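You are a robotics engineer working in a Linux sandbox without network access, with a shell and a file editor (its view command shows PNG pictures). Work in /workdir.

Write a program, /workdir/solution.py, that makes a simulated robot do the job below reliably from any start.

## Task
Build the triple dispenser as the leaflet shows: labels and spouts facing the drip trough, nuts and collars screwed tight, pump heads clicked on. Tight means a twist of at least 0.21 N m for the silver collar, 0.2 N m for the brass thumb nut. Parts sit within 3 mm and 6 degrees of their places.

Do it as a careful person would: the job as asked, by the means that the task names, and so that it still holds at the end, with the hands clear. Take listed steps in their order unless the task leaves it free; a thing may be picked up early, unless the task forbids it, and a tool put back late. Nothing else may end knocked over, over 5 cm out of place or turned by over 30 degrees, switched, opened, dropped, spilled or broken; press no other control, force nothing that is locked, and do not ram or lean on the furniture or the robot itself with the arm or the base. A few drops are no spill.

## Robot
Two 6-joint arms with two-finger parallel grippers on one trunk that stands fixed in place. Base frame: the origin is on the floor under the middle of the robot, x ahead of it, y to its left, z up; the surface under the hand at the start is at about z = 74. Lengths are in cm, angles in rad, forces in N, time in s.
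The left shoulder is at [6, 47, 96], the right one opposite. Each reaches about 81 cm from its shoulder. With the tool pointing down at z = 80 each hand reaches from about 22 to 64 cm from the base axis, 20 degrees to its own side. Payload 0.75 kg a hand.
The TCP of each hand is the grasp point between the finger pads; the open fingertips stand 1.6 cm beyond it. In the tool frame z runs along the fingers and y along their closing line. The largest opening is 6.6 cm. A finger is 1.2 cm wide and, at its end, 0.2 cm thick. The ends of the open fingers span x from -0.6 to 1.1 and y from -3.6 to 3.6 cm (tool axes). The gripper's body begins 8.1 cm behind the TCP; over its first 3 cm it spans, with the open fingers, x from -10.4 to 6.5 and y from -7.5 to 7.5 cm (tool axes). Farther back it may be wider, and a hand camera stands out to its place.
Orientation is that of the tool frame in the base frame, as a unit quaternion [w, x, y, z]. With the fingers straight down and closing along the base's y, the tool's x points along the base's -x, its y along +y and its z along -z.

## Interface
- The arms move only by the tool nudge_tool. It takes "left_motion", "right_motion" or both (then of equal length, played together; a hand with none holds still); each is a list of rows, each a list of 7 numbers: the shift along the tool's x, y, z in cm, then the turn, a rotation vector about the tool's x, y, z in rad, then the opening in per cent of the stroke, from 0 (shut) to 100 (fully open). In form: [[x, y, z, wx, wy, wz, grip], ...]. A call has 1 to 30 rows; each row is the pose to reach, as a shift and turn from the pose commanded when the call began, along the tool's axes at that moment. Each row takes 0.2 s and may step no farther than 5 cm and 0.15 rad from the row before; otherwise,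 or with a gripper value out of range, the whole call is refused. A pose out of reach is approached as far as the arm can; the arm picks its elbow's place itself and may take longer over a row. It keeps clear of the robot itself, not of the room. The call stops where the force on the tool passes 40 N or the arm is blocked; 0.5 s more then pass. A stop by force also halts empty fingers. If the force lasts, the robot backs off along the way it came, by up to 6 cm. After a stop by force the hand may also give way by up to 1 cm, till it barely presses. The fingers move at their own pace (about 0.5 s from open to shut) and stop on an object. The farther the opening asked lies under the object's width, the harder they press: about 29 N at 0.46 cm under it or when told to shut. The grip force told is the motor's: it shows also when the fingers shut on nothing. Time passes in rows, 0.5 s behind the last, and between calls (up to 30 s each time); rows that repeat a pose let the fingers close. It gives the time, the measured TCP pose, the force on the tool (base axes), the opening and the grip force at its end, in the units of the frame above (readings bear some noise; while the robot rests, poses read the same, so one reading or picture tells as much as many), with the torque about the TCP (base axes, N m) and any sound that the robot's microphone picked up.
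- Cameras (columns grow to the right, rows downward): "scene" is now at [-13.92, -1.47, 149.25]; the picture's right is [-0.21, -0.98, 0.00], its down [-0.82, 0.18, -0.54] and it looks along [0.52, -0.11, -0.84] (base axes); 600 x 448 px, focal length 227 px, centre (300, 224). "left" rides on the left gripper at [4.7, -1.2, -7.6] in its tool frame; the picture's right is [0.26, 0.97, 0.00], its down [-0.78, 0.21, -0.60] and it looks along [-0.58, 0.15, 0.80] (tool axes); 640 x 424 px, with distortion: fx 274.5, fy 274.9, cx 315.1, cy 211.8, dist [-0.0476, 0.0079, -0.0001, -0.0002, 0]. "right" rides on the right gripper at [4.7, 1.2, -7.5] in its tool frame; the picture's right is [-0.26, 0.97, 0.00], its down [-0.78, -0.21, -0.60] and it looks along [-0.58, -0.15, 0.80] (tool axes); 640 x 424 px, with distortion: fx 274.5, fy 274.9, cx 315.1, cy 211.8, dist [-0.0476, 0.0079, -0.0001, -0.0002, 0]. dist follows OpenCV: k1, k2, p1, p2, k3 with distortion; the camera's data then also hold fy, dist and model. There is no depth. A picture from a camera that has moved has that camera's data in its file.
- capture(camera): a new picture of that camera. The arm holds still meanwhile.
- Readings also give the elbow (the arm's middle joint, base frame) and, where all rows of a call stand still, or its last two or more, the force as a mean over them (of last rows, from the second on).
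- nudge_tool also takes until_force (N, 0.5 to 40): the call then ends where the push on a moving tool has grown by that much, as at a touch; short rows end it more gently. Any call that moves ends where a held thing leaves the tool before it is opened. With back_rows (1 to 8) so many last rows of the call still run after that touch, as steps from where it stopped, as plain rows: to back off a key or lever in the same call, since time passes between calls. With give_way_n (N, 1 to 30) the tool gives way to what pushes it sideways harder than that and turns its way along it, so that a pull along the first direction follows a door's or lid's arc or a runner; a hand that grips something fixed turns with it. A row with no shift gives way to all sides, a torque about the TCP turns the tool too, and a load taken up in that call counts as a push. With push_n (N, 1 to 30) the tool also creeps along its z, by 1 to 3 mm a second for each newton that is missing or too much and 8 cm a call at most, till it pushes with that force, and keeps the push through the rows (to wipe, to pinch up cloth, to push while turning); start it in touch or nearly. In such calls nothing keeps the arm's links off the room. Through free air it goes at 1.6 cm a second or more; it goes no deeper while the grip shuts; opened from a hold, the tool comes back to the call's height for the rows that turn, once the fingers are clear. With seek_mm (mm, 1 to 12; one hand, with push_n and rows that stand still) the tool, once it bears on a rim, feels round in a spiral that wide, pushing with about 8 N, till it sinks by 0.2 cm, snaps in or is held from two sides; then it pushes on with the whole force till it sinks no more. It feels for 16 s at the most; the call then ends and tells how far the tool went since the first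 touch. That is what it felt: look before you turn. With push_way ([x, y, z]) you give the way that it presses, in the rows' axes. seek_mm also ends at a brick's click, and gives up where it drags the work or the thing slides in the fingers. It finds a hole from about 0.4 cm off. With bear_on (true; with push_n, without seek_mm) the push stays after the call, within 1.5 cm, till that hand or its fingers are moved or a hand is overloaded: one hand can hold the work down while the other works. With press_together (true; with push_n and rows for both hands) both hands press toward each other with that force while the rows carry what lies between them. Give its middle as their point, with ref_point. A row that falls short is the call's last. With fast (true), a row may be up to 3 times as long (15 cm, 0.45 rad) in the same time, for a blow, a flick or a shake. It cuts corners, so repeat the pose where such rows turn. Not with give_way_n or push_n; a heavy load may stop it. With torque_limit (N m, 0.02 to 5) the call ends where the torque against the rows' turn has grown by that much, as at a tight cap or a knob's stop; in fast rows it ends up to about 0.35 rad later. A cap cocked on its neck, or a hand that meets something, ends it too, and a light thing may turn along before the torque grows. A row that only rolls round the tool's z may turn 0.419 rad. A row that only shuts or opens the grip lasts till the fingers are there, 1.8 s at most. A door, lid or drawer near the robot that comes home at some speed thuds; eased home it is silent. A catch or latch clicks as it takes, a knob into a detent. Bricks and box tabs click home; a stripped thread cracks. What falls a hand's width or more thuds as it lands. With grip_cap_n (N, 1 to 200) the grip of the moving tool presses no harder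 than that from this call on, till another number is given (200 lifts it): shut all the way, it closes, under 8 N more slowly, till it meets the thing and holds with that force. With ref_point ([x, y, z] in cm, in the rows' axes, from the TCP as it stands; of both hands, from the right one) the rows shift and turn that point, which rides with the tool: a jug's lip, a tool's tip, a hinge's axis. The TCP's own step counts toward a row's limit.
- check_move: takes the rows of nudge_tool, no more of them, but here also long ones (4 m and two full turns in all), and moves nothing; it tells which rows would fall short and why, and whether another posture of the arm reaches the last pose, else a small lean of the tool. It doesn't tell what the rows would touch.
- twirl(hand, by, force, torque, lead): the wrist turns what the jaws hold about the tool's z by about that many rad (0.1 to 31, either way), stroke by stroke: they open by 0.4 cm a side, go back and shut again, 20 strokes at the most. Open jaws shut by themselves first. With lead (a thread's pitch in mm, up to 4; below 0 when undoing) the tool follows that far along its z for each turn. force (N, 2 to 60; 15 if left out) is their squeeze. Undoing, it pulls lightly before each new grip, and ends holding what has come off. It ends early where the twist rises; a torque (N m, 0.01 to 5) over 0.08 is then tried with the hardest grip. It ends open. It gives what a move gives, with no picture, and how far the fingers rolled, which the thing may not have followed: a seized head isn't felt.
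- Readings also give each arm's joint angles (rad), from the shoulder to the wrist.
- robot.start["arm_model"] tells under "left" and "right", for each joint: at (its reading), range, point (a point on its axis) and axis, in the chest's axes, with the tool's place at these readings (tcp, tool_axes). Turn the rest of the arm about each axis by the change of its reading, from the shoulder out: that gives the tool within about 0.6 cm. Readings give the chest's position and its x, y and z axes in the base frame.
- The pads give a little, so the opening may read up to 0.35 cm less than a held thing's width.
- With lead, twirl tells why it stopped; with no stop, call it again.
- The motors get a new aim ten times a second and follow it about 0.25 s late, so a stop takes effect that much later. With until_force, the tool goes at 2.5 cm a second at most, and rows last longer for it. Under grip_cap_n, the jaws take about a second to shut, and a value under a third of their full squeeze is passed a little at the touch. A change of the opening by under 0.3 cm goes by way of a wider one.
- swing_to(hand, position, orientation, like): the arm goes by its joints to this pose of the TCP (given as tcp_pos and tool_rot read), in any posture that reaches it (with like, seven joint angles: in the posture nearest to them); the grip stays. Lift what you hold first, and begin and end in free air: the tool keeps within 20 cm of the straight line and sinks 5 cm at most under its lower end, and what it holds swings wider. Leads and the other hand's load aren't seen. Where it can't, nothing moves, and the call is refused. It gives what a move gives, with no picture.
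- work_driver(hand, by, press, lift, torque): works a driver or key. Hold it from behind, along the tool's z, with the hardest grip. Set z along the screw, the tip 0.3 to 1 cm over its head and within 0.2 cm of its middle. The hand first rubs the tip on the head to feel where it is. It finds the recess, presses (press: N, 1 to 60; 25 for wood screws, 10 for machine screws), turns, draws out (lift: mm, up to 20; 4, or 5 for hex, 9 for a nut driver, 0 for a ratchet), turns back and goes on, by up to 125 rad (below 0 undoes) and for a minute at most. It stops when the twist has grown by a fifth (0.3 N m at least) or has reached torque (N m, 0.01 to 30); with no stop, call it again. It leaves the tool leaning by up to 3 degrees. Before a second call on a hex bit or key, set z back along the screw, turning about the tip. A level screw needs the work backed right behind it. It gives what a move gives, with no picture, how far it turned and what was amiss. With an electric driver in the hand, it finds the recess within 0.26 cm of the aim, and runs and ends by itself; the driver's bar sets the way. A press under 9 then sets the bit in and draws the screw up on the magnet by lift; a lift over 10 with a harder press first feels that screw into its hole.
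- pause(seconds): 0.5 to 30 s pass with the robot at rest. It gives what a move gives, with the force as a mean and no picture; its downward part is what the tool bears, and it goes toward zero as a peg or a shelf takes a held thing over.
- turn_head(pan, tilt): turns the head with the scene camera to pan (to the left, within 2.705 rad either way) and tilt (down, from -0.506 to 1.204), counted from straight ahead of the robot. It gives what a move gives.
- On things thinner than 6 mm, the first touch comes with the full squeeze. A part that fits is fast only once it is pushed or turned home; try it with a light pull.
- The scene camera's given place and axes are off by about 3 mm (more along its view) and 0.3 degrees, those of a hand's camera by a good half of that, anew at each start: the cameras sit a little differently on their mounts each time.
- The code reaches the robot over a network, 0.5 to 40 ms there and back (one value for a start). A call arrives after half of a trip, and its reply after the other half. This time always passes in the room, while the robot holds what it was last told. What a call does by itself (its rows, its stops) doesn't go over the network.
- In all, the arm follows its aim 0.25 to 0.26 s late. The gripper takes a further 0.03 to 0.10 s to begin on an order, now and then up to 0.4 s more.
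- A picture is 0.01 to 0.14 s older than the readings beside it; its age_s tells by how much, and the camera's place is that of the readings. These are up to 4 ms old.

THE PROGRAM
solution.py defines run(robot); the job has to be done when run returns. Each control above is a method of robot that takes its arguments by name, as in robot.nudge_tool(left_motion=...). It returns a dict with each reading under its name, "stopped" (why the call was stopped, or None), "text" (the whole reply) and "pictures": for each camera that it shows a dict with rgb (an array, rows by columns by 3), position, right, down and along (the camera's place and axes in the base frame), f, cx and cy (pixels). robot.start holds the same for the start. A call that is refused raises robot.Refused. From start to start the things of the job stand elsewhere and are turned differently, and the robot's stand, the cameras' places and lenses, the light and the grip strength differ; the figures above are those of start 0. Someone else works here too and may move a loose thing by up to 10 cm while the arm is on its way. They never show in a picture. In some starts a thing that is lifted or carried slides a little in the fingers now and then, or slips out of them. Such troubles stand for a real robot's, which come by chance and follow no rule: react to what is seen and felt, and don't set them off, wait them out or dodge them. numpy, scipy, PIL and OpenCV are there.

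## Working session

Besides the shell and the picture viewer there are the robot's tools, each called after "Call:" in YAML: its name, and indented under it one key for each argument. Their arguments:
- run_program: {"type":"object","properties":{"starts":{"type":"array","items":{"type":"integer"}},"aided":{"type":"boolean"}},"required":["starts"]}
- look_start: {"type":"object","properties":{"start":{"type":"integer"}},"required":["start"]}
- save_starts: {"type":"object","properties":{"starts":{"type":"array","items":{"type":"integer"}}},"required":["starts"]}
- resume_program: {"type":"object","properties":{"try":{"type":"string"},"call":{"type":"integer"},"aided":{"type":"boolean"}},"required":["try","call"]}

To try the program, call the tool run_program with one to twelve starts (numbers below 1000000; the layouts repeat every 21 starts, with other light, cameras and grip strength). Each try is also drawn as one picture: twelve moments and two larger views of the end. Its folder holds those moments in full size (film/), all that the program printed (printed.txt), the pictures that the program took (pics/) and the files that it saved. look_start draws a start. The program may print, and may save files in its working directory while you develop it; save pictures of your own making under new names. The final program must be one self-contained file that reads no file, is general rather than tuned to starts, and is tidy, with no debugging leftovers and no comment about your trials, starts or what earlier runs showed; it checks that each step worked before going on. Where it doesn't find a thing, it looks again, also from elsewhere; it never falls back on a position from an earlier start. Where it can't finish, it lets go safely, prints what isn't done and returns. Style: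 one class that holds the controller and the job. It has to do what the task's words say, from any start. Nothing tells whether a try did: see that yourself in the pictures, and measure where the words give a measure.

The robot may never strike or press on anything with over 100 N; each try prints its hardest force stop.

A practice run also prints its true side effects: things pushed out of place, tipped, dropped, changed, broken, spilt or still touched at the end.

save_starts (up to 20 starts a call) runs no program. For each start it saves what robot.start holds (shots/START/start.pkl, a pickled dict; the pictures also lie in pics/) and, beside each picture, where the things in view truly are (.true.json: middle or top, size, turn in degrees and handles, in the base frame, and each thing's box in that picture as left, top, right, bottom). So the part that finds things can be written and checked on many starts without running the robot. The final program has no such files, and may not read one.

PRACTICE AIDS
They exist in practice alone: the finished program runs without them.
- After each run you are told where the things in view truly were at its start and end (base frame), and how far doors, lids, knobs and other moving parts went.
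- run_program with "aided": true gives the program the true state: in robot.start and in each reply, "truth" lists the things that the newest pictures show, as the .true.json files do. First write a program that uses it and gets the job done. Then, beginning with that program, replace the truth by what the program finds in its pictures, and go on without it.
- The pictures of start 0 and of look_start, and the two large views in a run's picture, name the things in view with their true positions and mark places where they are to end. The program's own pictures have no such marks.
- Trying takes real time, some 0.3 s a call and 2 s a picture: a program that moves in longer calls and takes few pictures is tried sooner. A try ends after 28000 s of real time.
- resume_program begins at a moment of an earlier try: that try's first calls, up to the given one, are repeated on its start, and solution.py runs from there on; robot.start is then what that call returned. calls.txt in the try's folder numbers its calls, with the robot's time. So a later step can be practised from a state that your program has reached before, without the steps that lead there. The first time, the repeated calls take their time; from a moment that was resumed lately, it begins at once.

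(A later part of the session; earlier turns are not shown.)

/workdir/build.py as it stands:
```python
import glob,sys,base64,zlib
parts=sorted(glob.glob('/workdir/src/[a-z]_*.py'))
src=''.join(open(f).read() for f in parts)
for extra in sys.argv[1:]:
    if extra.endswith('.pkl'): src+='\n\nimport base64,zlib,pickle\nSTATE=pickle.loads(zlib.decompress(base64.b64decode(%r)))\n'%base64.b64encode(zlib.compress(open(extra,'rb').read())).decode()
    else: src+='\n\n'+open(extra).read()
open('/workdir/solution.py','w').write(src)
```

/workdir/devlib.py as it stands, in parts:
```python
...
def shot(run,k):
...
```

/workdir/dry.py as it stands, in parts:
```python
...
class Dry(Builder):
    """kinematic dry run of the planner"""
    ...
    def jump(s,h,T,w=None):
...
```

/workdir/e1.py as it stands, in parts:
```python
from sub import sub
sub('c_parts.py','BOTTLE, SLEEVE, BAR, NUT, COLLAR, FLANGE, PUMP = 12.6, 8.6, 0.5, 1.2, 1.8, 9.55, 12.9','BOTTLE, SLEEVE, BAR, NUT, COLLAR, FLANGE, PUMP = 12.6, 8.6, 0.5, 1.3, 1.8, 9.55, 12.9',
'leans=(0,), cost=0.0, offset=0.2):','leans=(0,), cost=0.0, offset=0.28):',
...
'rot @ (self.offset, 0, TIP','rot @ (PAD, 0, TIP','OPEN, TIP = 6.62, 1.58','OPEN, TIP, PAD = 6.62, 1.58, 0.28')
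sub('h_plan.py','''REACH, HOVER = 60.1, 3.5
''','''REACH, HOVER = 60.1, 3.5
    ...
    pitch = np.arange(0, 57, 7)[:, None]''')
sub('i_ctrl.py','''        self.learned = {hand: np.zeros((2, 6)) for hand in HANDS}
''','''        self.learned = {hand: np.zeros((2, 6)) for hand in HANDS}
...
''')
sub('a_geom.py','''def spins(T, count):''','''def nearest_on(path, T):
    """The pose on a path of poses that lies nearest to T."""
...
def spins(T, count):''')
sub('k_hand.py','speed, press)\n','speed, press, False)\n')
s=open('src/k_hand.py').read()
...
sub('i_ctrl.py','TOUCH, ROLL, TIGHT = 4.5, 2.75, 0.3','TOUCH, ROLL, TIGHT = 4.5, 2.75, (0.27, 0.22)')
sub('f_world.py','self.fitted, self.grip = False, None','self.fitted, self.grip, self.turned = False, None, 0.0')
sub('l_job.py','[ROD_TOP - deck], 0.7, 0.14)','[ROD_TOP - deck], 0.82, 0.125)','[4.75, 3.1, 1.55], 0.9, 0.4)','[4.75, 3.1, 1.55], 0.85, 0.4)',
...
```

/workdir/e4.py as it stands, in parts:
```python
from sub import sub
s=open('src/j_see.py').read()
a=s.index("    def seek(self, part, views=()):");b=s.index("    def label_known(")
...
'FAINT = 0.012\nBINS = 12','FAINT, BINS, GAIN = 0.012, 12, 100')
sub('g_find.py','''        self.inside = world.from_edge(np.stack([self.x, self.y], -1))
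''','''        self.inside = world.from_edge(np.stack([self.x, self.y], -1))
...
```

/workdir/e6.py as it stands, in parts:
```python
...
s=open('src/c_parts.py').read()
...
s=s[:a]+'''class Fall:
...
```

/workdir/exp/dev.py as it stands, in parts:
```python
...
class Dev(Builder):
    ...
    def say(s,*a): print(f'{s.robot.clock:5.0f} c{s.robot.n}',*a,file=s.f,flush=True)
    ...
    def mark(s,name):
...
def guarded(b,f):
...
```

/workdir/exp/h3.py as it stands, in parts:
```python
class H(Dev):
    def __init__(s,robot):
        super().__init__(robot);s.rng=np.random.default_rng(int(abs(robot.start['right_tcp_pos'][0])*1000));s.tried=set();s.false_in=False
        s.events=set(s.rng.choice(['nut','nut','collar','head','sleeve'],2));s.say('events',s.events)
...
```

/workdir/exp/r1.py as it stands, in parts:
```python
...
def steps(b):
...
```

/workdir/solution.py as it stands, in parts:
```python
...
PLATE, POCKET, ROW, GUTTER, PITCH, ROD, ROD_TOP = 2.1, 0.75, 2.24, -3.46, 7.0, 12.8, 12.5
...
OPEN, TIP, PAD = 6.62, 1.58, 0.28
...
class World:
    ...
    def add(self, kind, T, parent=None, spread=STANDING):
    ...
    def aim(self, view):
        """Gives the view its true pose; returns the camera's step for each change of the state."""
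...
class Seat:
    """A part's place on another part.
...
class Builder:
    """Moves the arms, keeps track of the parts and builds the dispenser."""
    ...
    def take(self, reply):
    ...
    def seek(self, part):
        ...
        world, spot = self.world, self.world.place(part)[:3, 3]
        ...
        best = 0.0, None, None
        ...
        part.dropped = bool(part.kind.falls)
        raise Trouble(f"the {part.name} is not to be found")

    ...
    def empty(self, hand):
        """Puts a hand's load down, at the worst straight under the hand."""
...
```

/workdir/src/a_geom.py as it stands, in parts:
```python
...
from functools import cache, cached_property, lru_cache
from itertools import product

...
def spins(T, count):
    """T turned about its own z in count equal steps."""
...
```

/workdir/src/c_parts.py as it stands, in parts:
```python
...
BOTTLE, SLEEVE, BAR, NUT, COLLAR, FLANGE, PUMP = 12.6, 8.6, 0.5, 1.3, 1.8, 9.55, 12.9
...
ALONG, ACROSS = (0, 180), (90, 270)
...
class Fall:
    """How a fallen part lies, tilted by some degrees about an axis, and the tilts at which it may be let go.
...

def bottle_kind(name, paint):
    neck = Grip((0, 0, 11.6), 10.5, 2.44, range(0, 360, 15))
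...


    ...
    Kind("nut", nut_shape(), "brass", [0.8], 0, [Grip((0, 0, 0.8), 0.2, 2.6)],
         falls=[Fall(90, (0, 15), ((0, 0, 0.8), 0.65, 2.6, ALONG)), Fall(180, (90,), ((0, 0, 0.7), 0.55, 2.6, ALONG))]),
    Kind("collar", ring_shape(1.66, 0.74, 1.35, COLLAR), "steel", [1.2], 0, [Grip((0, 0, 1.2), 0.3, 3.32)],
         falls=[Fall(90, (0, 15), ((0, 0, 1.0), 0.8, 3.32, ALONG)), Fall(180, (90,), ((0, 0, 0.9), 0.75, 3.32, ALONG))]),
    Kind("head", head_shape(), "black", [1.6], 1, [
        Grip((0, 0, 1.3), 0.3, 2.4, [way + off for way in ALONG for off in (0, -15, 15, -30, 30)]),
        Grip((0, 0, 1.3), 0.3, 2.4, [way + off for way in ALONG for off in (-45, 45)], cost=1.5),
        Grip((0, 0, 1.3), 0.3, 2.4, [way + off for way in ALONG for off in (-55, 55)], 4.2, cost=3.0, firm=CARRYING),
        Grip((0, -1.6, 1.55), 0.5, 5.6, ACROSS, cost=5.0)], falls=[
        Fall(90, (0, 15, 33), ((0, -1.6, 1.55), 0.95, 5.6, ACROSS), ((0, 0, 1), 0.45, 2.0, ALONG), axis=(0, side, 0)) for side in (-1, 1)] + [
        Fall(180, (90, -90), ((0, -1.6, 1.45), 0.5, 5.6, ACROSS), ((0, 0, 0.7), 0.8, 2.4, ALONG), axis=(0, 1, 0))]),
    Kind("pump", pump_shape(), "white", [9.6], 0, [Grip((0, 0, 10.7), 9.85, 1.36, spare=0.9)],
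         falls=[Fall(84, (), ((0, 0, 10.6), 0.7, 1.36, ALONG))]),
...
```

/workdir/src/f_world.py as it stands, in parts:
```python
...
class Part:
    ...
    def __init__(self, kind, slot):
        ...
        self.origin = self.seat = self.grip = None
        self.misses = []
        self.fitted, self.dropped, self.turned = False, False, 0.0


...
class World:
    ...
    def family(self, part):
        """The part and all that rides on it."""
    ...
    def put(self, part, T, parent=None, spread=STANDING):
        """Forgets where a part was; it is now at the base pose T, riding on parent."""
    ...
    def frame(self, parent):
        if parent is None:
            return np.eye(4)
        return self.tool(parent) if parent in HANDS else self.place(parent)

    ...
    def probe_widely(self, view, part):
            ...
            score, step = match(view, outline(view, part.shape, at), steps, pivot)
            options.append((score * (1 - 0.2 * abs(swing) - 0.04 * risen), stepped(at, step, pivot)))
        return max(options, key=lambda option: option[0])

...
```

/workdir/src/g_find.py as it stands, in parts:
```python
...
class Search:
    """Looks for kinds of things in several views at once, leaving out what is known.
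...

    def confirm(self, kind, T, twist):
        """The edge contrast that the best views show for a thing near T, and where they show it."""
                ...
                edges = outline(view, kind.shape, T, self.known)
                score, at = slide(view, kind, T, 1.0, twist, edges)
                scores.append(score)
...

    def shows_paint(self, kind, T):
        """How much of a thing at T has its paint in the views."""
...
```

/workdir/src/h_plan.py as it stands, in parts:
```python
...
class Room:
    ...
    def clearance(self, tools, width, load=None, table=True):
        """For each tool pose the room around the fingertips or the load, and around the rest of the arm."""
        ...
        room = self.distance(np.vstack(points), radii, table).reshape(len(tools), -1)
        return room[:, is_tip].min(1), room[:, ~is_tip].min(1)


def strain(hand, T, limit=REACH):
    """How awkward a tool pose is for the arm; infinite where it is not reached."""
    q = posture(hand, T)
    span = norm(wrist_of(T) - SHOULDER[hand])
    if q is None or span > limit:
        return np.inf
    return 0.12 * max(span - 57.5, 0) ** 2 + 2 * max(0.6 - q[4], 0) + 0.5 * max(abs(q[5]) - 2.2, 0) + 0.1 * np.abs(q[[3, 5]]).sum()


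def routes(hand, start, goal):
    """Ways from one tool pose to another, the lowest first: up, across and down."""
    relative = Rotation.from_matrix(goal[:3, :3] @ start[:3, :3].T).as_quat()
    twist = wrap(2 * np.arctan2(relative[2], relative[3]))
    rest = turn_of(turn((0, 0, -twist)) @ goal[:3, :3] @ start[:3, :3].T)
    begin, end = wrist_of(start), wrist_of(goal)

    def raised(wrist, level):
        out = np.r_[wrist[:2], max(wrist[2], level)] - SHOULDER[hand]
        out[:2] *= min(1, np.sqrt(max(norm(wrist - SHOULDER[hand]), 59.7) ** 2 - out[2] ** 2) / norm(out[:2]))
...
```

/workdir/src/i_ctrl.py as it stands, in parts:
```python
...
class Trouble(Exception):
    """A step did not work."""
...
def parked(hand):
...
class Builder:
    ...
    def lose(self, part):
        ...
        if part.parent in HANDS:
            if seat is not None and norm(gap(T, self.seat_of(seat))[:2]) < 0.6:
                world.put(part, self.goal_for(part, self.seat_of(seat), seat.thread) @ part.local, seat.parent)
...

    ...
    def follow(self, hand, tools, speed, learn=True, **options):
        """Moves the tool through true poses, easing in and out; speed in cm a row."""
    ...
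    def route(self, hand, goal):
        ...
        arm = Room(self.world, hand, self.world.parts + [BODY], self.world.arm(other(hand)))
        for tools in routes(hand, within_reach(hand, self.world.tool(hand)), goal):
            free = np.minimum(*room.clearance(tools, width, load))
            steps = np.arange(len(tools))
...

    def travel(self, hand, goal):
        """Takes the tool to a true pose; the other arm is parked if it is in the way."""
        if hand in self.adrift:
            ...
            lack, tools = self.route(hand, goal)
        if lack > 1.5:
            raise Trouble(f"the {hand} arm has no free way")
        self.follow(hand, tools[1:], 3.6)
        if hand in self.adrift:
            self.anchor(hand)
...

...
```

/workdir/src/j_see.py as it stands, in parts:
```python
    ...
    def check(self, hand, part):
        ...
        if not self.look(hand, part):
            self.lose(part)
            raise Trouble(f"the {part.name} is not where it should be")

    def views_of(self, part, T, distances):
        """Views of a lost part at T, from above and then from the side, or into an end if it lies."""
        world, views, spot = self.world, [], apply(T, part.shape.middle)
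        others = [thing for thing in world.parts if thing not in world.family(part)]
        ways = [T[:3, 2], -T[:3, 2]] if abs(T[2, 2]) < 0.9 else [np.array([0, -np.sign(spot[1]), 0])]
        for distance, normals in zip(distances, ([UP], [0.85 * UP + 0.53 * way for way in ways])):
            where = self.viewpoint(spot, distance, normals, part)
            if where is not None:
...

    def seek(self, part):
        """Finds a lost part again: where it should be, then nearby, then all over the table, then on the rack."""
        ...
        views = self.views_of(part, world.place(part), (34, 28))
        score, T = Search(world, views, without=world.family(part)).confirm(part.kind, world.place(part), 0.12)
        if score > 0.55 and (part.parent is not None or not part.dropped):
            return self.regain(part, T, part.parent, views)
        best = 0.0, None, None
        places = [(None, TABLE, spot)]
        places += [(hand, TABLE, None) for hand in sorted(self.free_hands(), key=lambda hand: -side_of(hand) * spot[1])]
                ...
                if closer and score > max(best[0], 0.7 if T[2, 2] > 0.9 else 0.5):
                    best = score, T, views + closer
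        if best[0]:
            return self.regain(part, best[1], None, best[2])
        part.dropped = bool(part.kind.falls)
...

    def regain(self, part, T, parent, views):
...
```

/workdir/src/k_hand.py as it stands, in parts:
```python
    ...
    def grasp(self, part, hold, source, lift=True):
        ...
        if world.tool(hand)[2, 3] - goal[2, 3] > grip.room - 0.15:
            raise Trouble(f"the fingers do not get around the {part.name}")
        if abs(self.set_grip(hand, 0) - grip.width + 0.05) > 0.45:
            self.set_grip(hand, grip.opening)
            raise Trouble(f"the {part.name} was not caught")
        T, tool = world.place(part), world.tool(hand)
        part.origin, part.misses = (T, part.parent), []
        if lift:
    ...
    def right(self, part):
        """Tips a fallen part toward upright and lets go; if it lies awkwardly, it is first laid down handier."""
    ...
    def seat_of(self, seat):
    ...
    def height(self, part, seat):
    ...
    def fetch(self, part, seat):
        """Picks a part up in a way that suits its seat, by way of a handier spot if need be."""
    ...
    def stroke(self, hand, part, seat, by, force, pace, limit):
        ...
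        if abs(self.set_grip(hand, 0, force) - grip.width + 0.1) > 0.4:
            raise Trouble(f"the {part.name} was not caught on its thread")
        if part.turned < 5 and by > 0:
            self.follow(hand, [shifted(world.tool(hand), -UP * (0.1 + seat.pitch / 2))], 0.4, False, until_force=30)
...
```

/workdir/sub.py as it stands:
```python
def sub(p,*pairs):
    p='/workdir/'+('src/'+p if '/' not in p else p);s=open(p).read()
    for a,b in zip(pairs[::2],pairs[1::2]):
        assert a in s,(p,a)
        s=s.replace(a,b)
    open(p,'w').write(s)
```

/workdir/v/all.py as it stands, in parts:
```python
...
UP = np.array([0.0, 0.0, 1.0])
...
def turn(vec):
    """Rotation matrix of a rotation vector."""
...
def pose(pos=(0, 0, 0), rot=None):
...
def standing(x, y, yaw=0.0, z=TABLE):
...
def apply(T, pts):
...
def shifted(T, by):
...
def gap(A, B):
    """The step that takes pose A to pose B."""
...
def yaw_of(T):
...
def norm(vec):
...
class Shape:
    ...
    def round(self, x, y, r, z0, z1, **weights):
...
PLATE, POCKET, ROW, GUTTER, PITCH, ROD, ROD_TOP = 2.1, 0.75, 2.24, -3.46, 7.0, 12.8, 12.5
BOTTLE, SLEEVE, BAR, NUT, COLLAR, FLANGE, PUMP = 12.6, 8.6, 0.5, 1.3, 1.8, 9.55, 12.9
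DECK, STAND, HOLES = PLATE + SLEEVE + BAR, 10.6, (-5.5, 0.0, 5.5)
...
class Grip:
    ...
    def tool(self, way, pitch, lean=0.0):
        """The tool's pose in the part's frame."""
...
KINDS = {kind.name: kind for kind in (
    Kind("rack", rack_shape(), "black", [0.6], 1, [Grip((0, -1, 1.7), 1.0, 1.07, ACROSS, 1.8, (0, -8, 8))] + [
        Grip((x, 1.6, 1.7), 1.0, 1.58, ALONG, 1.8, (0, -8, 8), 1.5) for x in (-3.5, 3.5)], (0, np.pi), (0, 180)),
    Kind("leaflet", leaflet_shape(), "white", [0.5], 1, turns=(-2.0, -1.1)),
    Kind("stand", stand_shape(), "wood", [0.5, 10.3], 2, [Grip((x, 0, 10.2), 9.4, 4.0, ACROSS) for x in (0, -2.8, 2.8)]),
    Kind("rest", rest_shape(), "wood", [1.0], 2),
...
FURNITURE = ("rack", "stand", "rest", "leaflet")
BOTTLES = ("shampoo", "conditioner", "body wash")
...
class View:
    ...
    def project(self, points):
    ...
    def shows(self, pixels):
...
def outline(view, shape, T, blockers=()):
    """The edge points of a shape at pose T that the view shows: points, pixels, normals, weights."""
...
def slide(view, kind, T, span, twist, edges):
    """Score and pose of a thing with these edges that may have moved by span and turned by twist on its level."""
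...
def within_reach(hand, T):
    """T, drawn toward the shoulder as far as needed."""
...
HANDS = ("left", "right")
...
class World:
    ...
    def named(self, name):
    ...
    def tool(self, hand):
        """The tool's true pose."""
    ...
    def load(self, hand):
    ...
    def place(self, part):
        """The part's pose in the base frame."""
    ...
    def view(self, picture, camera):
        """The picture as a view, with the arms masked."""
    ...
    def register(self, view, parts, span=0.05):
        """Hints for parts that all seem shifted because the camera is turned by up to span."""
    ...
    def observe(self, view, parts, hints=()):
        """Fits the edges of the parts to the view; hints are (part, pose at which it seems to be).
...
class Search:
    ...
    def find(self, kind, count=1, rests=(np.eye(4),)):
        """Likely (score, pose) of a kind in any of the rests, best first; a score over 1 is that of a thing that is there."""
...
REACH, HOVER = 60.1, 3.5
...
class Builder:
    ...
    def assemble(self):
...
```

```bash
cd /workdir; cat > /tmp/e.py <<'E'
from sub import sub
sub('g_find.py','def confirm(self, kind, T, twist):','def confirm(self, kind, T, twist, span=1.0):','score, at = slide(view, kind, T, 1.0, twist, edges)','score, at = slide(view, kind, T, span, twist, edges)')
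E
PYTHONPATH=. python3 /tmp/e.py
cat > t91.py <<'E'
import os;os.environ['OMP_NUM_THREADS']='1'
from devlib import *
import collections
cv2.setNumThreads(1)
R=collections.defaultdict(list)
for run in sys.argv[2:]:
    n=len(glob.glob(f'runs/{run}/shot*.pkl'))
    for k in range(25,n+1,2):
        b,h,pic,D=shot(run,k);W=b.world
        if len(W.parts)<20 or W.load(h): continue
        if norm(W.tool(h)[:2,3]-W.place(b.rack)[:2,3])<14 and W.tool(h)[2,3]<95: continue
        v=W.view(pic,h);st=[p for p in W.parts if p.parent not in HANDS];W.observe(v,st,W.register(v,st,.025))
        bots=[W.named(x)[0] for x in BOTTLES];K=W.place(b.rack)
        seats=[('trough',None,K@pose((0,GUTTER,POCKET)),[1.35]),('grid','trough',K@pose((0,GUTTER,POCKET+.28)),[2.27]),*[(x,None,K@pose(((i-1)*PITCH,ROW,POCKET)),[1.35]) for i,x in enumerate(BOTTLES)],*[('sleeve','shampoo',K@pose((x,ROW,PLATE)),[10.4]) for x in(-ROD,ROD)],('bar','sleeve',K@pose((0,ROW,DECK-BAR)),[2.65,1.8])]
        seats+=[('nut','bar',K@pose((x,ROW,DECK+.78)),[.52]) for x in(-ROD,ROD)]+[('collar','pump',W.place(o)@pose((0,0,12.05)),[3.9,2.25,.7]) for o in bots]+[('head','collar',W.place(o)@pose((0,0,14.95)),[1]) for o in bots]+[('pump','bar',W.place(o)@pose((0,0,BOTTLE-FLANGE)),[9.55,2.55]) for o in bots]
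        for name,need,T,lifts in seats:
            if need and not all(p.fitted for p in W.named(need)): continue
            near=[p for p in W.named(name) if norm(gap(W.place(p),T)[:2])<3]
            if near and near[0].parent in HANDS: continue
            if near: T=W.place(near[0])
            d=norm(T[:3,3]-v.T[:3,3])
            if not 18<d<45: continue
            if v.shows(v.project(apply(T,KINDS[name].shape.skin))).mean()<.7: continue
            S=Search(W,[v],(30,32,0,2),near)
            if outline(v,KINDS[name].shape,T,S.known)[3].sum()<12: continue
            e,X=S.confirm(KINDS[name],T,.12,.4)
            up=max((S.confirm(KINDS[name],shifted(T,UP*l),.12,.4) for l in lifts),key=lambda c:c[0])
            R[name,bool(near)].append((e,S.shows_paint(KINDS[name],X),up[0],S.shows_paint(KINDS[name],up[1])))
pickle.dump(dict(R),open(sys.argv[1],'wb'))
E
(timeout 500 python3 t91.py /tmp/a.pkl 019_start32 018_start25 018_start27 018_start31 &  timeout 500 python3 t91.py /tmp/b.pkl 019_start33 018_start29 018_start21 018_start28; wait); python3 - <<'E'
import pickle,numpy as np,collections
R=collections.defaultdict(list)
for f in 'ab':
    for k,v in pickle.load(open(f'/tmp/{f}.pkl','rb')).items(): R[k]+=v
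f1=lambda v:'['+' '.join(f'{100*x:.0f}' for x in v)+']'
for k,a in sorted(R.items()):
    a=np.array(a);print(k,len(a),*[f1(np.percentile(c,(3,50,97))) for c in (a[:,0],a[:,1],a[:,0]*a[:,1],a[:,2]*a[:,3])])
E
```

```text
('bar', True) 113 [59 66 73] [41 62 70] [26 39 48] [5 8 23]
('body wash', False) 18 [15 29 37] [0 0 7] [0 0 2] [0 0 9]
('body wash', True) 147 [47 60 76] [58 66 97] [34 40 64] [20 29 44]
('collar', False) 90 [15 20 24] [26 40 74] [5 9 14] [1 4 12]
('collar', True) 162 [41 52 62] [59 84 88] [27 42 52] [0 21 43]
('conditioner', False) 17 [15 28 52] [0 12 23] [0 3 11] [0 5 10]
('conditioner', True) 135 [64 73 79] [46 58 86] [33 42 64] [19 26 48]
('grid', True) 38 [40 62 86] [73 94 97] [34 56 72] [5 30 45]
('head', False) 34 [6 17 23] [0 0 5] [0 0 1] [0 0 0]
('head', True) 18 [62 69 74] [75 83 89] [49 57 63] [10 17 30]
('nut', True) 208 [54 63 76] [75 91 92] [43 57 69] [26 44 65]
('pump', False) 98 [27 31 36] [0 0 73] [0 0 24] [0 0 13]
('pump', True) 245 [31 46 61] [38 82 82] [16 35 48] [0 8 28]
('shampoo', False) 22 [7 21 35] [0 0 1] [0 0 0] [0 0 1]
('shampoo', True) 130 [58 66 77] [59 83 96] [42 55 69] [24 35 52]
('sleeve', False) 14 [9 31 50] [0 7 61] [0 1 24] [0 5 25]
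('sleeve', True) 29 [47 73 84] [0 22 55] [0 14 40] [0 1 7]
('trough', False) 1 [56 56 56] [5 5 5] [3 3 3] [1 1 1]
('trough', True) 53 [58 72 81] [0 55 97] [0 41 73] [0 22 53]
```

```bash
cd /workdir; cat > /tmp/e.py <<'E'
from sub import sub
sub('j_see.py','''    def seek(self, part):''','''    def in_place(self, part, views):
        """Score and pose of a lost part where it is thought to be, or caught on the way into its seat; over 1 it is there."""
        world, seat = self.world, part.seat
        search, poses, span = Search(world, views, without=world.family(part)), [world.place(part)], 1.0
        if seat is not None and part.parent is seat.parent:
            span = np.clip(0.3 * part.kind.length, 0.4, 1.0)
            if part.turned < 3:
                poses = [standing(*self.seat_of(seat)[:2, 3], yaw_of(poses[0]), self.seat_of(seat)[2, 3] + level)
                         for level in (seat.thread, *seat.catches)]
        finds = [search.confirm(part.kind, T, 0.12, span) for T in poses]
        return max(((edge * max(search.shows_paint(part.kind, T), 0.4) / 0.22, T) for edge, T in finds), key=lambda find: find[0])

    def seek(self, part):''',
'''        score, T = Search(world, views, without=world.family(part)).confirm(part.kind, world.place(part), 0.12)
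        if score > 0.55 and (part.parent is not None or not part.dropped):
            return self.regain(part, T, part.parent, views)
        best = 0.0, None, None
''','''        score, T = self.in_place(part, views)
        best = 0.0, None, None, None
        if score > 1 and (part.parent is not None or not part.dropped):
            if part.doubts < 3 or part.name in FURNITURE:
                return self.regain(part, T, part.parent, views)
            best, part.dropped = (1.5 / (part.doubts - 1), T, part.parent, views[:]), bool(part.kind.falls)
''','''                    best = score, T, views + closer
        if best[0]:
            return self.regain(part, best[1], None, best[2])''','''                    best = score, T, None, views + closer
        if best[0]:
            return self.regain(part, *best[1:])''',
'''        if parent is None:
            part.faces[:] = 0''','''        if part.seat is not None and self.height(part, part.seat) > part.seat.thread + 0.3:
            part.seat.filled = False
        if parent is None:
            part.faces[:] = 0''',
'''            self.lose(part)
            raise Trouble(f"the {part.name} is not where it should be")
''','''            self.lose(part)
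            raise self.missed(part, f"the {part.name} is not where it should be")

    def missed(self, part, how):
        """The trouble of not meeting a part; from the second time in a row it has to be sought."""
        part.doubts += 1
        if part.doubts > 1:
            self.lose(part)
        return Trouble(how)
''')
sub('k_hand.py','''            raise Trouble(f"the fingers do not get around the {part.name}")''','''            raise self.missed(part, f"the fingers do not get around the {part.name}")''',
'''raise Trouble(f"the {part.name} was not caught")''','''raise self.missed(part, f"the {part.name} was not caught")''',
'''raise Trouble(f"the {part.name} was not caught on its thread")
''','''raise self.missed(part, f"the {part.name} was not caught on its thread")
        part.doubts = 0
''','part.origin, part.misses = (T, part.parent), []','part.origin, part.misses, part.doubts, part.turned = (T, part.parent), [], 0, 0.0')
sub('f_world.py','        self.misses = []\n','        self.misses, self.doubts = [], 0\n',
'score * (1 - 0.2 * abs(swing) - 0.04 * risen)','score * (1 - max(0.2, 0.06 * part.kind.length) * abs(swing) - 0.04 * risen)')
sub('i_ctrl.py','norm(gap(T, self.seat_of(seat))[:2]) < 0.6:','norm(gap(T, self.seat_of(seat))[:2]) < 1.3:')
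E
PYTHONPATH=. python3 /tmp/e.py
cat > t92.py <<'E'
from dry import *
import copy
# parts lying on and around the built rack: can they be picked and righted?
n=int(sys.argv[1]);b=Dry(n)
b.assemble();b.out=[];W=b.world
for h in HANDS: b.jump(h,parked(h))
K=W.place(b.rack);print('rack',f1(K[:3,3]),round(np.degrees(yaw_of(K))))
rng=np.random.default_rng(n)
def lose(part): raise StopIteration
b.lose=lose
spots={'grid0':(0,GUTTER,3.08),'grid7':(7,GUTTER,3.08),'grid-7':(-7,GUTTER,3.08),'end':(12.6,-1.5,PLATE),'-end':(-12.6,-1.5,PLATE),'bar':(3.5,ROW,DECK),'bar10':(-10.3,ROW,DECK),'front':(3,-9,0),'back':(3,9,0),'back2':(-9,11,0),'side':(18,2,0)}
saved=[(p,p.parent,p.local.copy()) for p in W.parts];allp=W.parts[:]
for name,gone in (('nut',('pump','collar','head')),('collar',('head',)),('head',())):
  for where,(x,y,z) in spots.items():
    res=[]
    for fall in [None]+list(KINDS[name].falls):
        for p,par,l in saved: p.parent,p.local,p.misses=par,l.copy(),[]
        W.parts[:]=[p for p in allp if p.name not in gone];b.grip={h:100. for h in HANDS}
        for h in HANDS: b.jump(h,parked(h))
        p=W.named(name)[1];yaw=rng.uniform(0,6.3) if z==0 else np.pi/2*(1+2*rng.integers(2)) if 'grid' in where else 0
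        W.put(p,K@pose((x,y,z),turn((0,0,yaw)))@(fall.rest if fall else pose()));b.out=[];b.watching=None
        try: b.right(p) if fall else b.fetch(p,p.seat);res.append('ok')
        except StopIteration: res.append('ok')
        except Trouble as e: res.append(str(e)[-14:])
    print(name,where,res,flush=True)
E
(timeout 500 python3 t92.py 0 > /tmp/a.txt 2>&1 &  timeout 500 python3 t92.py 3 > /tmp/b.txt 2>&1; wait); paste /tmp/a.txt /tmp/b.txt | tr -d "'" | column -t -s$'\t'
```

```text
bash: column: command not found
```

```bash
cd /workdir; cat > /tmp/show.sh <<'E'
paste /tmp/a.txt <(sed 's/^[^[]*\[/[/' /tmp/b.txt) | tr -d "'" | sed 's/s out of reach/REACH/g;s/as no free way/WAY/g;s/[a-z ]*move the [a-z]*/ MOVE/g;s/[a-z ]*ve the collar/ MOVE/g'
E
bash /tmp/show.sh
```

```text
rack [32.8 -6.9 74.0] -90	[37.2 -6.9 74.0] 90
nut grid0 [ok, REACH, REACH]	[ok, REACH, ok]
nut grid7 [ok, REACH, ok]	[ok, REACH, ok]
nut grid-7 [ok, REACH, ok]	[ok, REACH, ok]
nut end [ MOVE, REACH, REACH]	[ok, REACH, ok]
nut -end [ok, REACH, ok]	[ok, REACH, ok]
nut bar [ok, REACH, ok]	[ok, REACH, ok]
nut bar10 [ok, REACH, ok]	[ok, REACH, ok]
nut front [ok, REACH, ok]	[ok, ok, ok]
nut back [ok, ok, ok]	[ MOVE, REACH, REACH]
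nut back2 [ok, REACH, ok]	[ MOVE, ok, REACH]
nut side [ok, ok, ok]	[ok, ok, ok]
collar grid0 [ok, REACH, REACH]	[ok, REACH, ok]
collar grid7 [ok, REACH, REACH]	[ok, REACH, ok]
collar grid-7 [ok, REACH, REACH]	[ok, REACH, ok]
collar end [ MOVE, REACH, REACH]	[ MOVE, REACH, ok]
collar -end [ MOVE, REACH, ok]	[WAY, REACH, WAY]
collar bar [ok, REACH, ok]	[ok, REACH, ok]
collar bar10 [ok, REACH, ok]	[ok, REACH, ok]
collar front [ok, REACH, ok]	[ok, REACH, ok]
collar back [ok, ok, ok]	[ MOVE, REACH, REACH]
collar back2 [ok, ok, ok]	[ok, ok, REACH]
collar side [ok, ok, ok]	[ok, ok, ok]
head grid0 [ MOVE, REACH, REACH, REACH]	[ok, REACH, WAY, REACH]
head grid7 [ok, ok, ok, REACH]	[WAY, REACH, REACH, REACH]
head grid-7 [ MOVE, REACH, REACH, REACH]	[ok, ok, WAY, ok]
head end [ MOVE, WAY, WAY, REACH]	[WAY, WAY, WAY, WAY]
head -end [ MOVE, WAY, ok, REACH]	[ok, WAY, ok, WAY]
head bar [ok, ok, ok, ok]	[ok, ok, ok, ok]
head bar10 [ok, ok, ok, ok]	[ok, ok, ok, ok]
head front [ok, REACH, REACH, REACH]	[WAY, REACH, REACH, REACH]
head back [ok, ok, ok, ok]	[ MOVE, REACH, REACH, REACH]
head back2 [ok, ok, ok, ok]	[ok, REACH, ok, ok]
head side [ok, ok, ok, ok]	[ok, WAY, ok, REACH]
```

```bash
cd /workdir; cat > /tmp/e.py <<'E'
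from sub import sub
sub('i_ctrl.py','''        if lack > 1.5:
            raise Trouble(f"the {hand} arm has no free way")
        self.follow(hand, tools[1:], 3.6)
        if hand''','''        if lack > 2.1:
            raise Trouble(f"the {hand} arm has no free way")
        self.follow(hand, tools[1:], 3.6 if lack < 1.2 else 1.2)
        if hand''',
'''        for tools in routes(hand, within_reach(hand, self.world.tool(hand)), goal):
''','''        start = within_reach(hand, self.world.tool(hand))
        for tools in chain(routes(hand, start, goal), room.detours(start, goal, width, load)):
''','"""Takes the tool to a true pose; the other arm','"""Takes the tool to a true pose, slowly where there is little room; the other arm')
sub('a_geom.py','from itertools import product','from itertools import chain, product')
sub('h_plan.py','''        return room[:, is_tip].min(1), room[:, ~is_tip].min(1)
''','''        return room[:, is_tip].min(1), room[:, ~is_tip].min(1)

    def way_out(self, tool, width, load):
        """Tool poses that lead from a narrow spot to where there is more room."""
        tools = [tool]
        for _ in range(6):
            tries = [tools[-1]] + [shifted(tools[-1], 0.7 * way[:3, 0] + up * UP) for way in spins(pose(), 8) for up in (0, 0.7)]
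            tries = tries[:1] + [T for T in tries[1:] if strain(self.hand, T) < np.inf]
            best = np.minimum(np.minimum(*self.clearance(tries, width, load)), 2.5).argmax()
            if not best:
                break
            tools.append(tries[best])
        return tools

    def detours(self, start, goal, width, load):
        """Routes that leave and come in sideways."""
        out, back = self.way_out(start, width, load), self.way_out(goal, width, load)
        if len(out + back) > 2:
            for tools in routes(self.hand, out[-1], back[-1]):
                yield out[:-1] + tools + back[-2::-1]
''')
sub('c_parts.py','Fall(90, (0, 15), ((0, 0, 0.8), 0.65, 2.6, ALONG)), Fall(180','Fall(90, (0, 15), ((0, 0, 0.8), 0.65, 2.6, ALONG), ((0, 0, 0.65), 0.65, NUT, ACROSS)),\n                Fall(180',
'Fall(90, (0, 15), ((0, 0, 1.0), 0.8, 3.32, ALONG)), Fall(180','Fall(90, (0, 15), ((0, 0, 1.0), 0.8, 3.32, ALONG), ((0, 1.3, 0.9), 0.8, COLLAR, ACROSS)),\n                Fall(180',
'''        Fall(180, (90, -90), ((0, -1.6, 1.45), 0.5, 5.6, ACROSS), ((0, 0, 0.7), 0.8, 2.4, ALONG), axis=(0, 1, 0))]),''',
'''        Fall(180, (90, -90), ((0, -1.6, 1.45), 0.5, 5.6, ACROSS), ((0, 0, 0.7), 0.8, 2.4, ALONG),
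             ((0, 0, 0.7), 0.8, 2.4, askew(-40, -20, 20, 40)), axis=(0, 1, 0))]),''',
'[way + off for way in ALONG for off in (0, -15, 15, -30, 30)]','askew(0, -15, 15, -30, 30)','[way + off for way in ALONG for off in (-45, 45)]','askew(-45, 45)','[way + off for way in ALONG for off in (-55, 55)]','askew(-55, 55)',
'def bottle_kind(','''def askew(*angles):
    """The closing lines at these angles to a part's x."""
    return [way + angle for way in ALONG for angle in angles]


def bottle_kind(''')
E
PYTHONPATH=. python3 /tmp/e.py
(timeout 560 python3 t92.py 0 > /tmp/a.txt 2>&1 &  timeout 560 python3 t92.py 3 > /tmp/b.txt 2>&1; wait); bash /tmp/show.sh | grep "[A-Z]"
```

```text
nut grid0 [ok, ok, REACH]	[ok, ok, ok]
nut end [ MOVE, REACH, REACH]	[ok, REACH, ok]
nut -end [ok, REACH, ok]	[ok, REACH, ok]
nut front [ok, REACH, ok]	[ok, ok, ok]
nut back [ok, ok, ok]	[ MOVE, REACH, REACH]
nut back2 [ok, ok, ok]	[ MOVE, ok, REACH]
collar grid0 [ok, ok, REACH]	[ok, ok, ok]
collar grid7 [ok, ok, REACH]	[ok, REACH, ok]
collar grid-7 [ok, ok, REACH]	[ok, ok, ok]
collar end [ MOVE, REACH, REACH]	[ MOVE, REACH, ok]
collar -end [ MOVE, REACH, ok]	[ok, REACH, ok]
collar back [ok, ok, ok]	[ MOVE, REACH, REACH]
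collar back2 [ok, ok, ok]	[ok, ok, REACH]
head grid0 [ MOVE, REACH, REACH, REACH]	[ok, REACH, ok, ok]
head grid7 [ok, ok, ok, REACH]	[ok, REACH, REACH, ok]
head grid-7 [ MOVE, REACH, REACH, REACH]	[ok, ok, ok, ok]
head end [ MOVE, ok, ok, ok]	[ok, ok, ok, ok]
head -end [ MOVE, ok, ok, ok]	[ok, ok, ok, ok]
head front [ok, REACH, REACH, ok]	[ok, REACH, REACH, REACH]
head back [ok, ok, ok, ok]	[ MOVE, REACH, REACH, REACH]
head back2 [ok, ok, ok, ok]	[ok, REACH, ok, ok]
```

```bash
cd /workdir; cat > exp/h4.py <<'E'
class H(Dev):
    """test rig: opens the fingers at random moments of a carry"""
    def __init__(s,robot):
        super().__init__(robot);s.rng=np.random.default_rng(int(abs(robot.start['right_tcp_pos'][0])*1000+abs(robot.start['left_ft_force'][0])*10));s.due=None;s.t0=time.time()
        s.early=s.rng.random()<.45;s.slipped=set();s.busy=False;s.fitting=False
    def grasp(s,part,hold,source,*a):
        s.due=None;super().grasp(part,hold,source,*a)
        late=part.name in('nut','pump','collar','head')
        p=.5 if late else .3 if part.name=='bar' else .35*s.early
        if not a and s.fitting and id(part) not in s.slipped and s.rng.random()<p: s.due=s.robot.clock+s.rng.uniform(1,11);s.slipped.add(id(part))
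    def put_by(s,*a,**o):
        f,s.fitting=s.fitting,False
        try: super().put_by(*a,**o)
        finally: s.fitting=f
    def fetch(s,*a):
        s.fitting=True
        try: super().fetch(*a)
        finally: s.fitting=False
    def release(s,*a): s.due=None;super().release(*a)
    def send(s,hand,steps,**o):
        if time.time()-s.t0>4300: raise KeyboardInterrupt
        part=s.world.load(hand)
        if part is not None and s.due is not None and s.robot.clock+.2*len(steps)>s.due:
            k=max(int((s.due-s.robot.clock)/.2),0);s.due=None;steps=(list(steps)+[steps[-1]]*2)[:min(k+2,30)];w=min(100*(part.grip.width+.5)/OPEN,100)
            s.take(s.robot.nudge_tool(**{hand+'_motion':[[*map(float,x),0. if i<len(steps)-2 else w] for i,x in enumerate(steps)]}))
            s.aim[hand]=s.aim[hand]@pose(steps[-1][:3],turn(steps[-1][3:]));s.adrift.add(hand)
            g=gap(s.seat_of(part.seat),s.world.place(part))[:3];s.say('FORCED SLIP',part.name,f1(s.world.place(part)[:3,3]),f1(g));s.short.append(f'SLIP{norm(g[:2]):.0f}')
            s.lose(part);raise Trouble(part.name)
        return super().send(hand,steps,**o)
    def screw(s,part,seat):
        if id(part) in s.slipped and part.name=='collar' and s.rng.random()<.3: super().screw(part,seat)
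    def recover(s,t):
        super().recover(t);s.short[-1]=s.short[-1].replace('the ','').replace(' is not where it should be','?').replace(' is not to be found','??');s.row=getattr(s,'row',0)+1
        s.gone=getattr(s,'gone',0)+('to be found' in str(t) or 'reach' in str(t) or 'no way' in str(t))
        if s.gone>1: raise t
    def persist(s,action,*a):
        s.row=s.gone=0
        try: return super().persist(action,*a)
        except Trouble as t:
            if not(a and a[0].name in('nut','pump','collar','head','sleeve','grid')): raise
            p=a[0];s.short.append('GIVEUP');s.mark('giveup')
            for h in HANDS: s.empty(h)
            p.parent=None;p.local=standing(200,0,0);s.lost=[x for x in s.lost if x is not p]
            if p.name=='pump': a[1].parent.nopump=True
    def fit(s,part,seat):
        if not getattr(seat.parent,'nopump',0): super().fit(part,seat)
    def seek(s,part): super().seek(part);s.short[-1]='S'+f'{np.degrees(np.arccos(np.clip(s.world.place(part)[2,2],-1,1))):.0f}'+'i'*(part.parent is not None)
    def right(s,part): s.mark('right '+part.name);s.short.append('R');Builder.right(s,part)
    def in_place(s,part,views): r=super().in_place(part,views);s.say(f'  #{s.k} in place {r[0]:.2f}',f1(r[1][:3,3]));return r
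def run(robot):
    b=H(robot)
    def work():
        try: b.work()
        except KeyboardInterrupt: b.short.append('TIME')
    guarded(b,work)
E
python3 build.py exp/dev.py exp/h4.py; python3 -c "import ast;ast.parse(open('solution.py').read())"; (timeout 400 python3 dry.py 0 3 5 7 > /tmp/a.txt 2>&1 & timeout 400 python3 dry.py 10 12 15 18 > /tmp/b.txt 2>&1; wait); cat /tmp/a.txt /tmp/b.txt | sed 's/^\([0-9]*\).*\(.\{70\}\)$/\1 \2/'
cat > t93.py <<'E'
from devlib import *
# exercises seek's first step on a stored view
b,h,pic,D=shot('019_start32',262);W=b.world;v=W.view(pic,h)
for name,seat in(('nut',lambda p:Seat(b.rack,(np.sign(p.local[0,3])*ROD,ROW,DECK),[ROD_TOP-DECK],.78,.125)),('collar',lambda p:Seat(p.parent,(0,0,11.2),[4.75,3.1,1.55],.85,.4)),('bar',lambda p:Seat(b.rack,(0,ROW,DECK-BAR),[2.65,1.8]))):
    for p in W.named(name):
        p.seat=seat(p);s,T=b.in_place(p,[v]);p.turned=9;s2,T2=b.in_place(p,[v]);print(name,f1(W.place(p)[:3,3]),f'{s:.2f}',f1(T[:3,3]),f'{s2:.2f}')
E
OMP_NUM_THREADS=1 python3 t93.py
```

```text
0 coll:r0 P coll:r7 P head:r0 head:r0 head:r0 P | 1165s looks 238 cpu 18
3 ll:r0 P coll:r0 P head:r0 head:r0 P head:r0 P | 1054s looks 216 cpu 14
5 coll:r0 P coll:r0 P head:r0 head:r0 head:r0 P | 1199s looks 234 cpu 20
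7 head:r0 P stan:r0 head:r56>[62,-46] head:r0 P | 1151s looks 237 cpu 17
10 head:r0 head:r0 P head:r35>[55,-20] head:r0 P | 1171s looks 234 cpu 18
12 ll:r7 P coll:r0 P head:r0 head:r0 P head:r0 P | 1131s looks 230 cpu 18
15 coll:r0 P coll:r7 P head:r0 head:r0 head:r0 P | 1145s looks 233 cpu 20
18 coll:r0 P coll:r7 P head:r0 head:r0 head:r0 P | 1204s looks 242 cpu 21
nut [33.9 7.6 85.3] 0.00 [33.9 7.6 86.0] 0.00
nut [35.0 -18.0 85.3] 0.00 [35.0 -18.0 86.0] 0.00
collar [34.8 -12.3 86.1] 0.00 [34.9 -12.3 86.9] 0.00
collar [34.3 1.9 86.1] 0.00 [34.2 1.7 86.9] 0.00
collar [34.5 -5.2 86.1] 0.00 [34.5 -5.2 86.9] 0.00
bar [34.6 -5.3 84.8] 0.00 [34.5 -5.2 84.8] 0.00
```

```bash
cd /workdir; grep " l head" runs/019_start32/log.txt | tail -2; sed -i "s/shot('019_start32',262)/shot('019_start32',int(sys.argv[1]))/" t93.py; OMP_NUM_THREADS=1 python3 t93.py $(grep " l head" runs/019_start32/log.txt | head -1 | sed 's/.*#\([0-9]*\).*/\1/'); rm -rf src_027; cp -r src src_027; rm -rf runs/01[0-7]_* ; df -h /workdir | tail -1
```

```text
/dev/vda        252G  4.8G   77G   6% /Traceback (most recent call last):
  File "/workdir/t93.py", line 3, in <module>
    b,h,pic,D=shot('019_start32',int(sys.argv[1]));W=b.world;v=W.view(pic,h)
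                                     ~~~~~~~~^^^
IndexError: list index out of range
```

```bash
cd /workdir; grep "#[0-9]* l" runs/019_start32/log.txt | tail -3; OMP_NUM_THREADS=1 python3 t93.py $(grep "#[0-9]* l" runs/019_start32/log.txt | tail -1 | sed 's/.*#\([0-9]*\).*/\1/'); ls runs/*/world.pkl | wc -l
```

```text
 1804 c1169    #269 l  head - rack [0.40 0.15 0.05]0 [-0.00 0.06 1.72][0.2 -0.4 0.2]
 1844 c1194    #275 l  head [0.25 0.26 0.21]-0 rack [0.41 0.16 0.05]0 [-0.16 0.10 2.12][1.5 3.5 0.7]
 1848 c1197    #277 l  head [0.48 0.14 0.14]0 rack [0.43 0.16 0.05]0 [-0.06 0.00 1.65][0.1 0.3 0.2]
nut [34.1 7.6 85.3] 2.01 [33.7 8.0 86.0] 2.59
nut [35.1 -18.0 85.3] 0.68 [35.3 -18.3 86.0] 1.53
collar [34.9 -12.3 86.1] 0.78 [35.2 -12.3 87.6] 1.56
collar [34.4 1.9 86.0] 1.60 [33.8 2.3 86.9] 1.81
collar [34.6 -5.2 86.1] 1.35 [34.8 -5.6 87.6] 1.89
bar [34.7 -5.3 84.8] 1.56 [34.8 -5.2 84.8] 1.62
12
```

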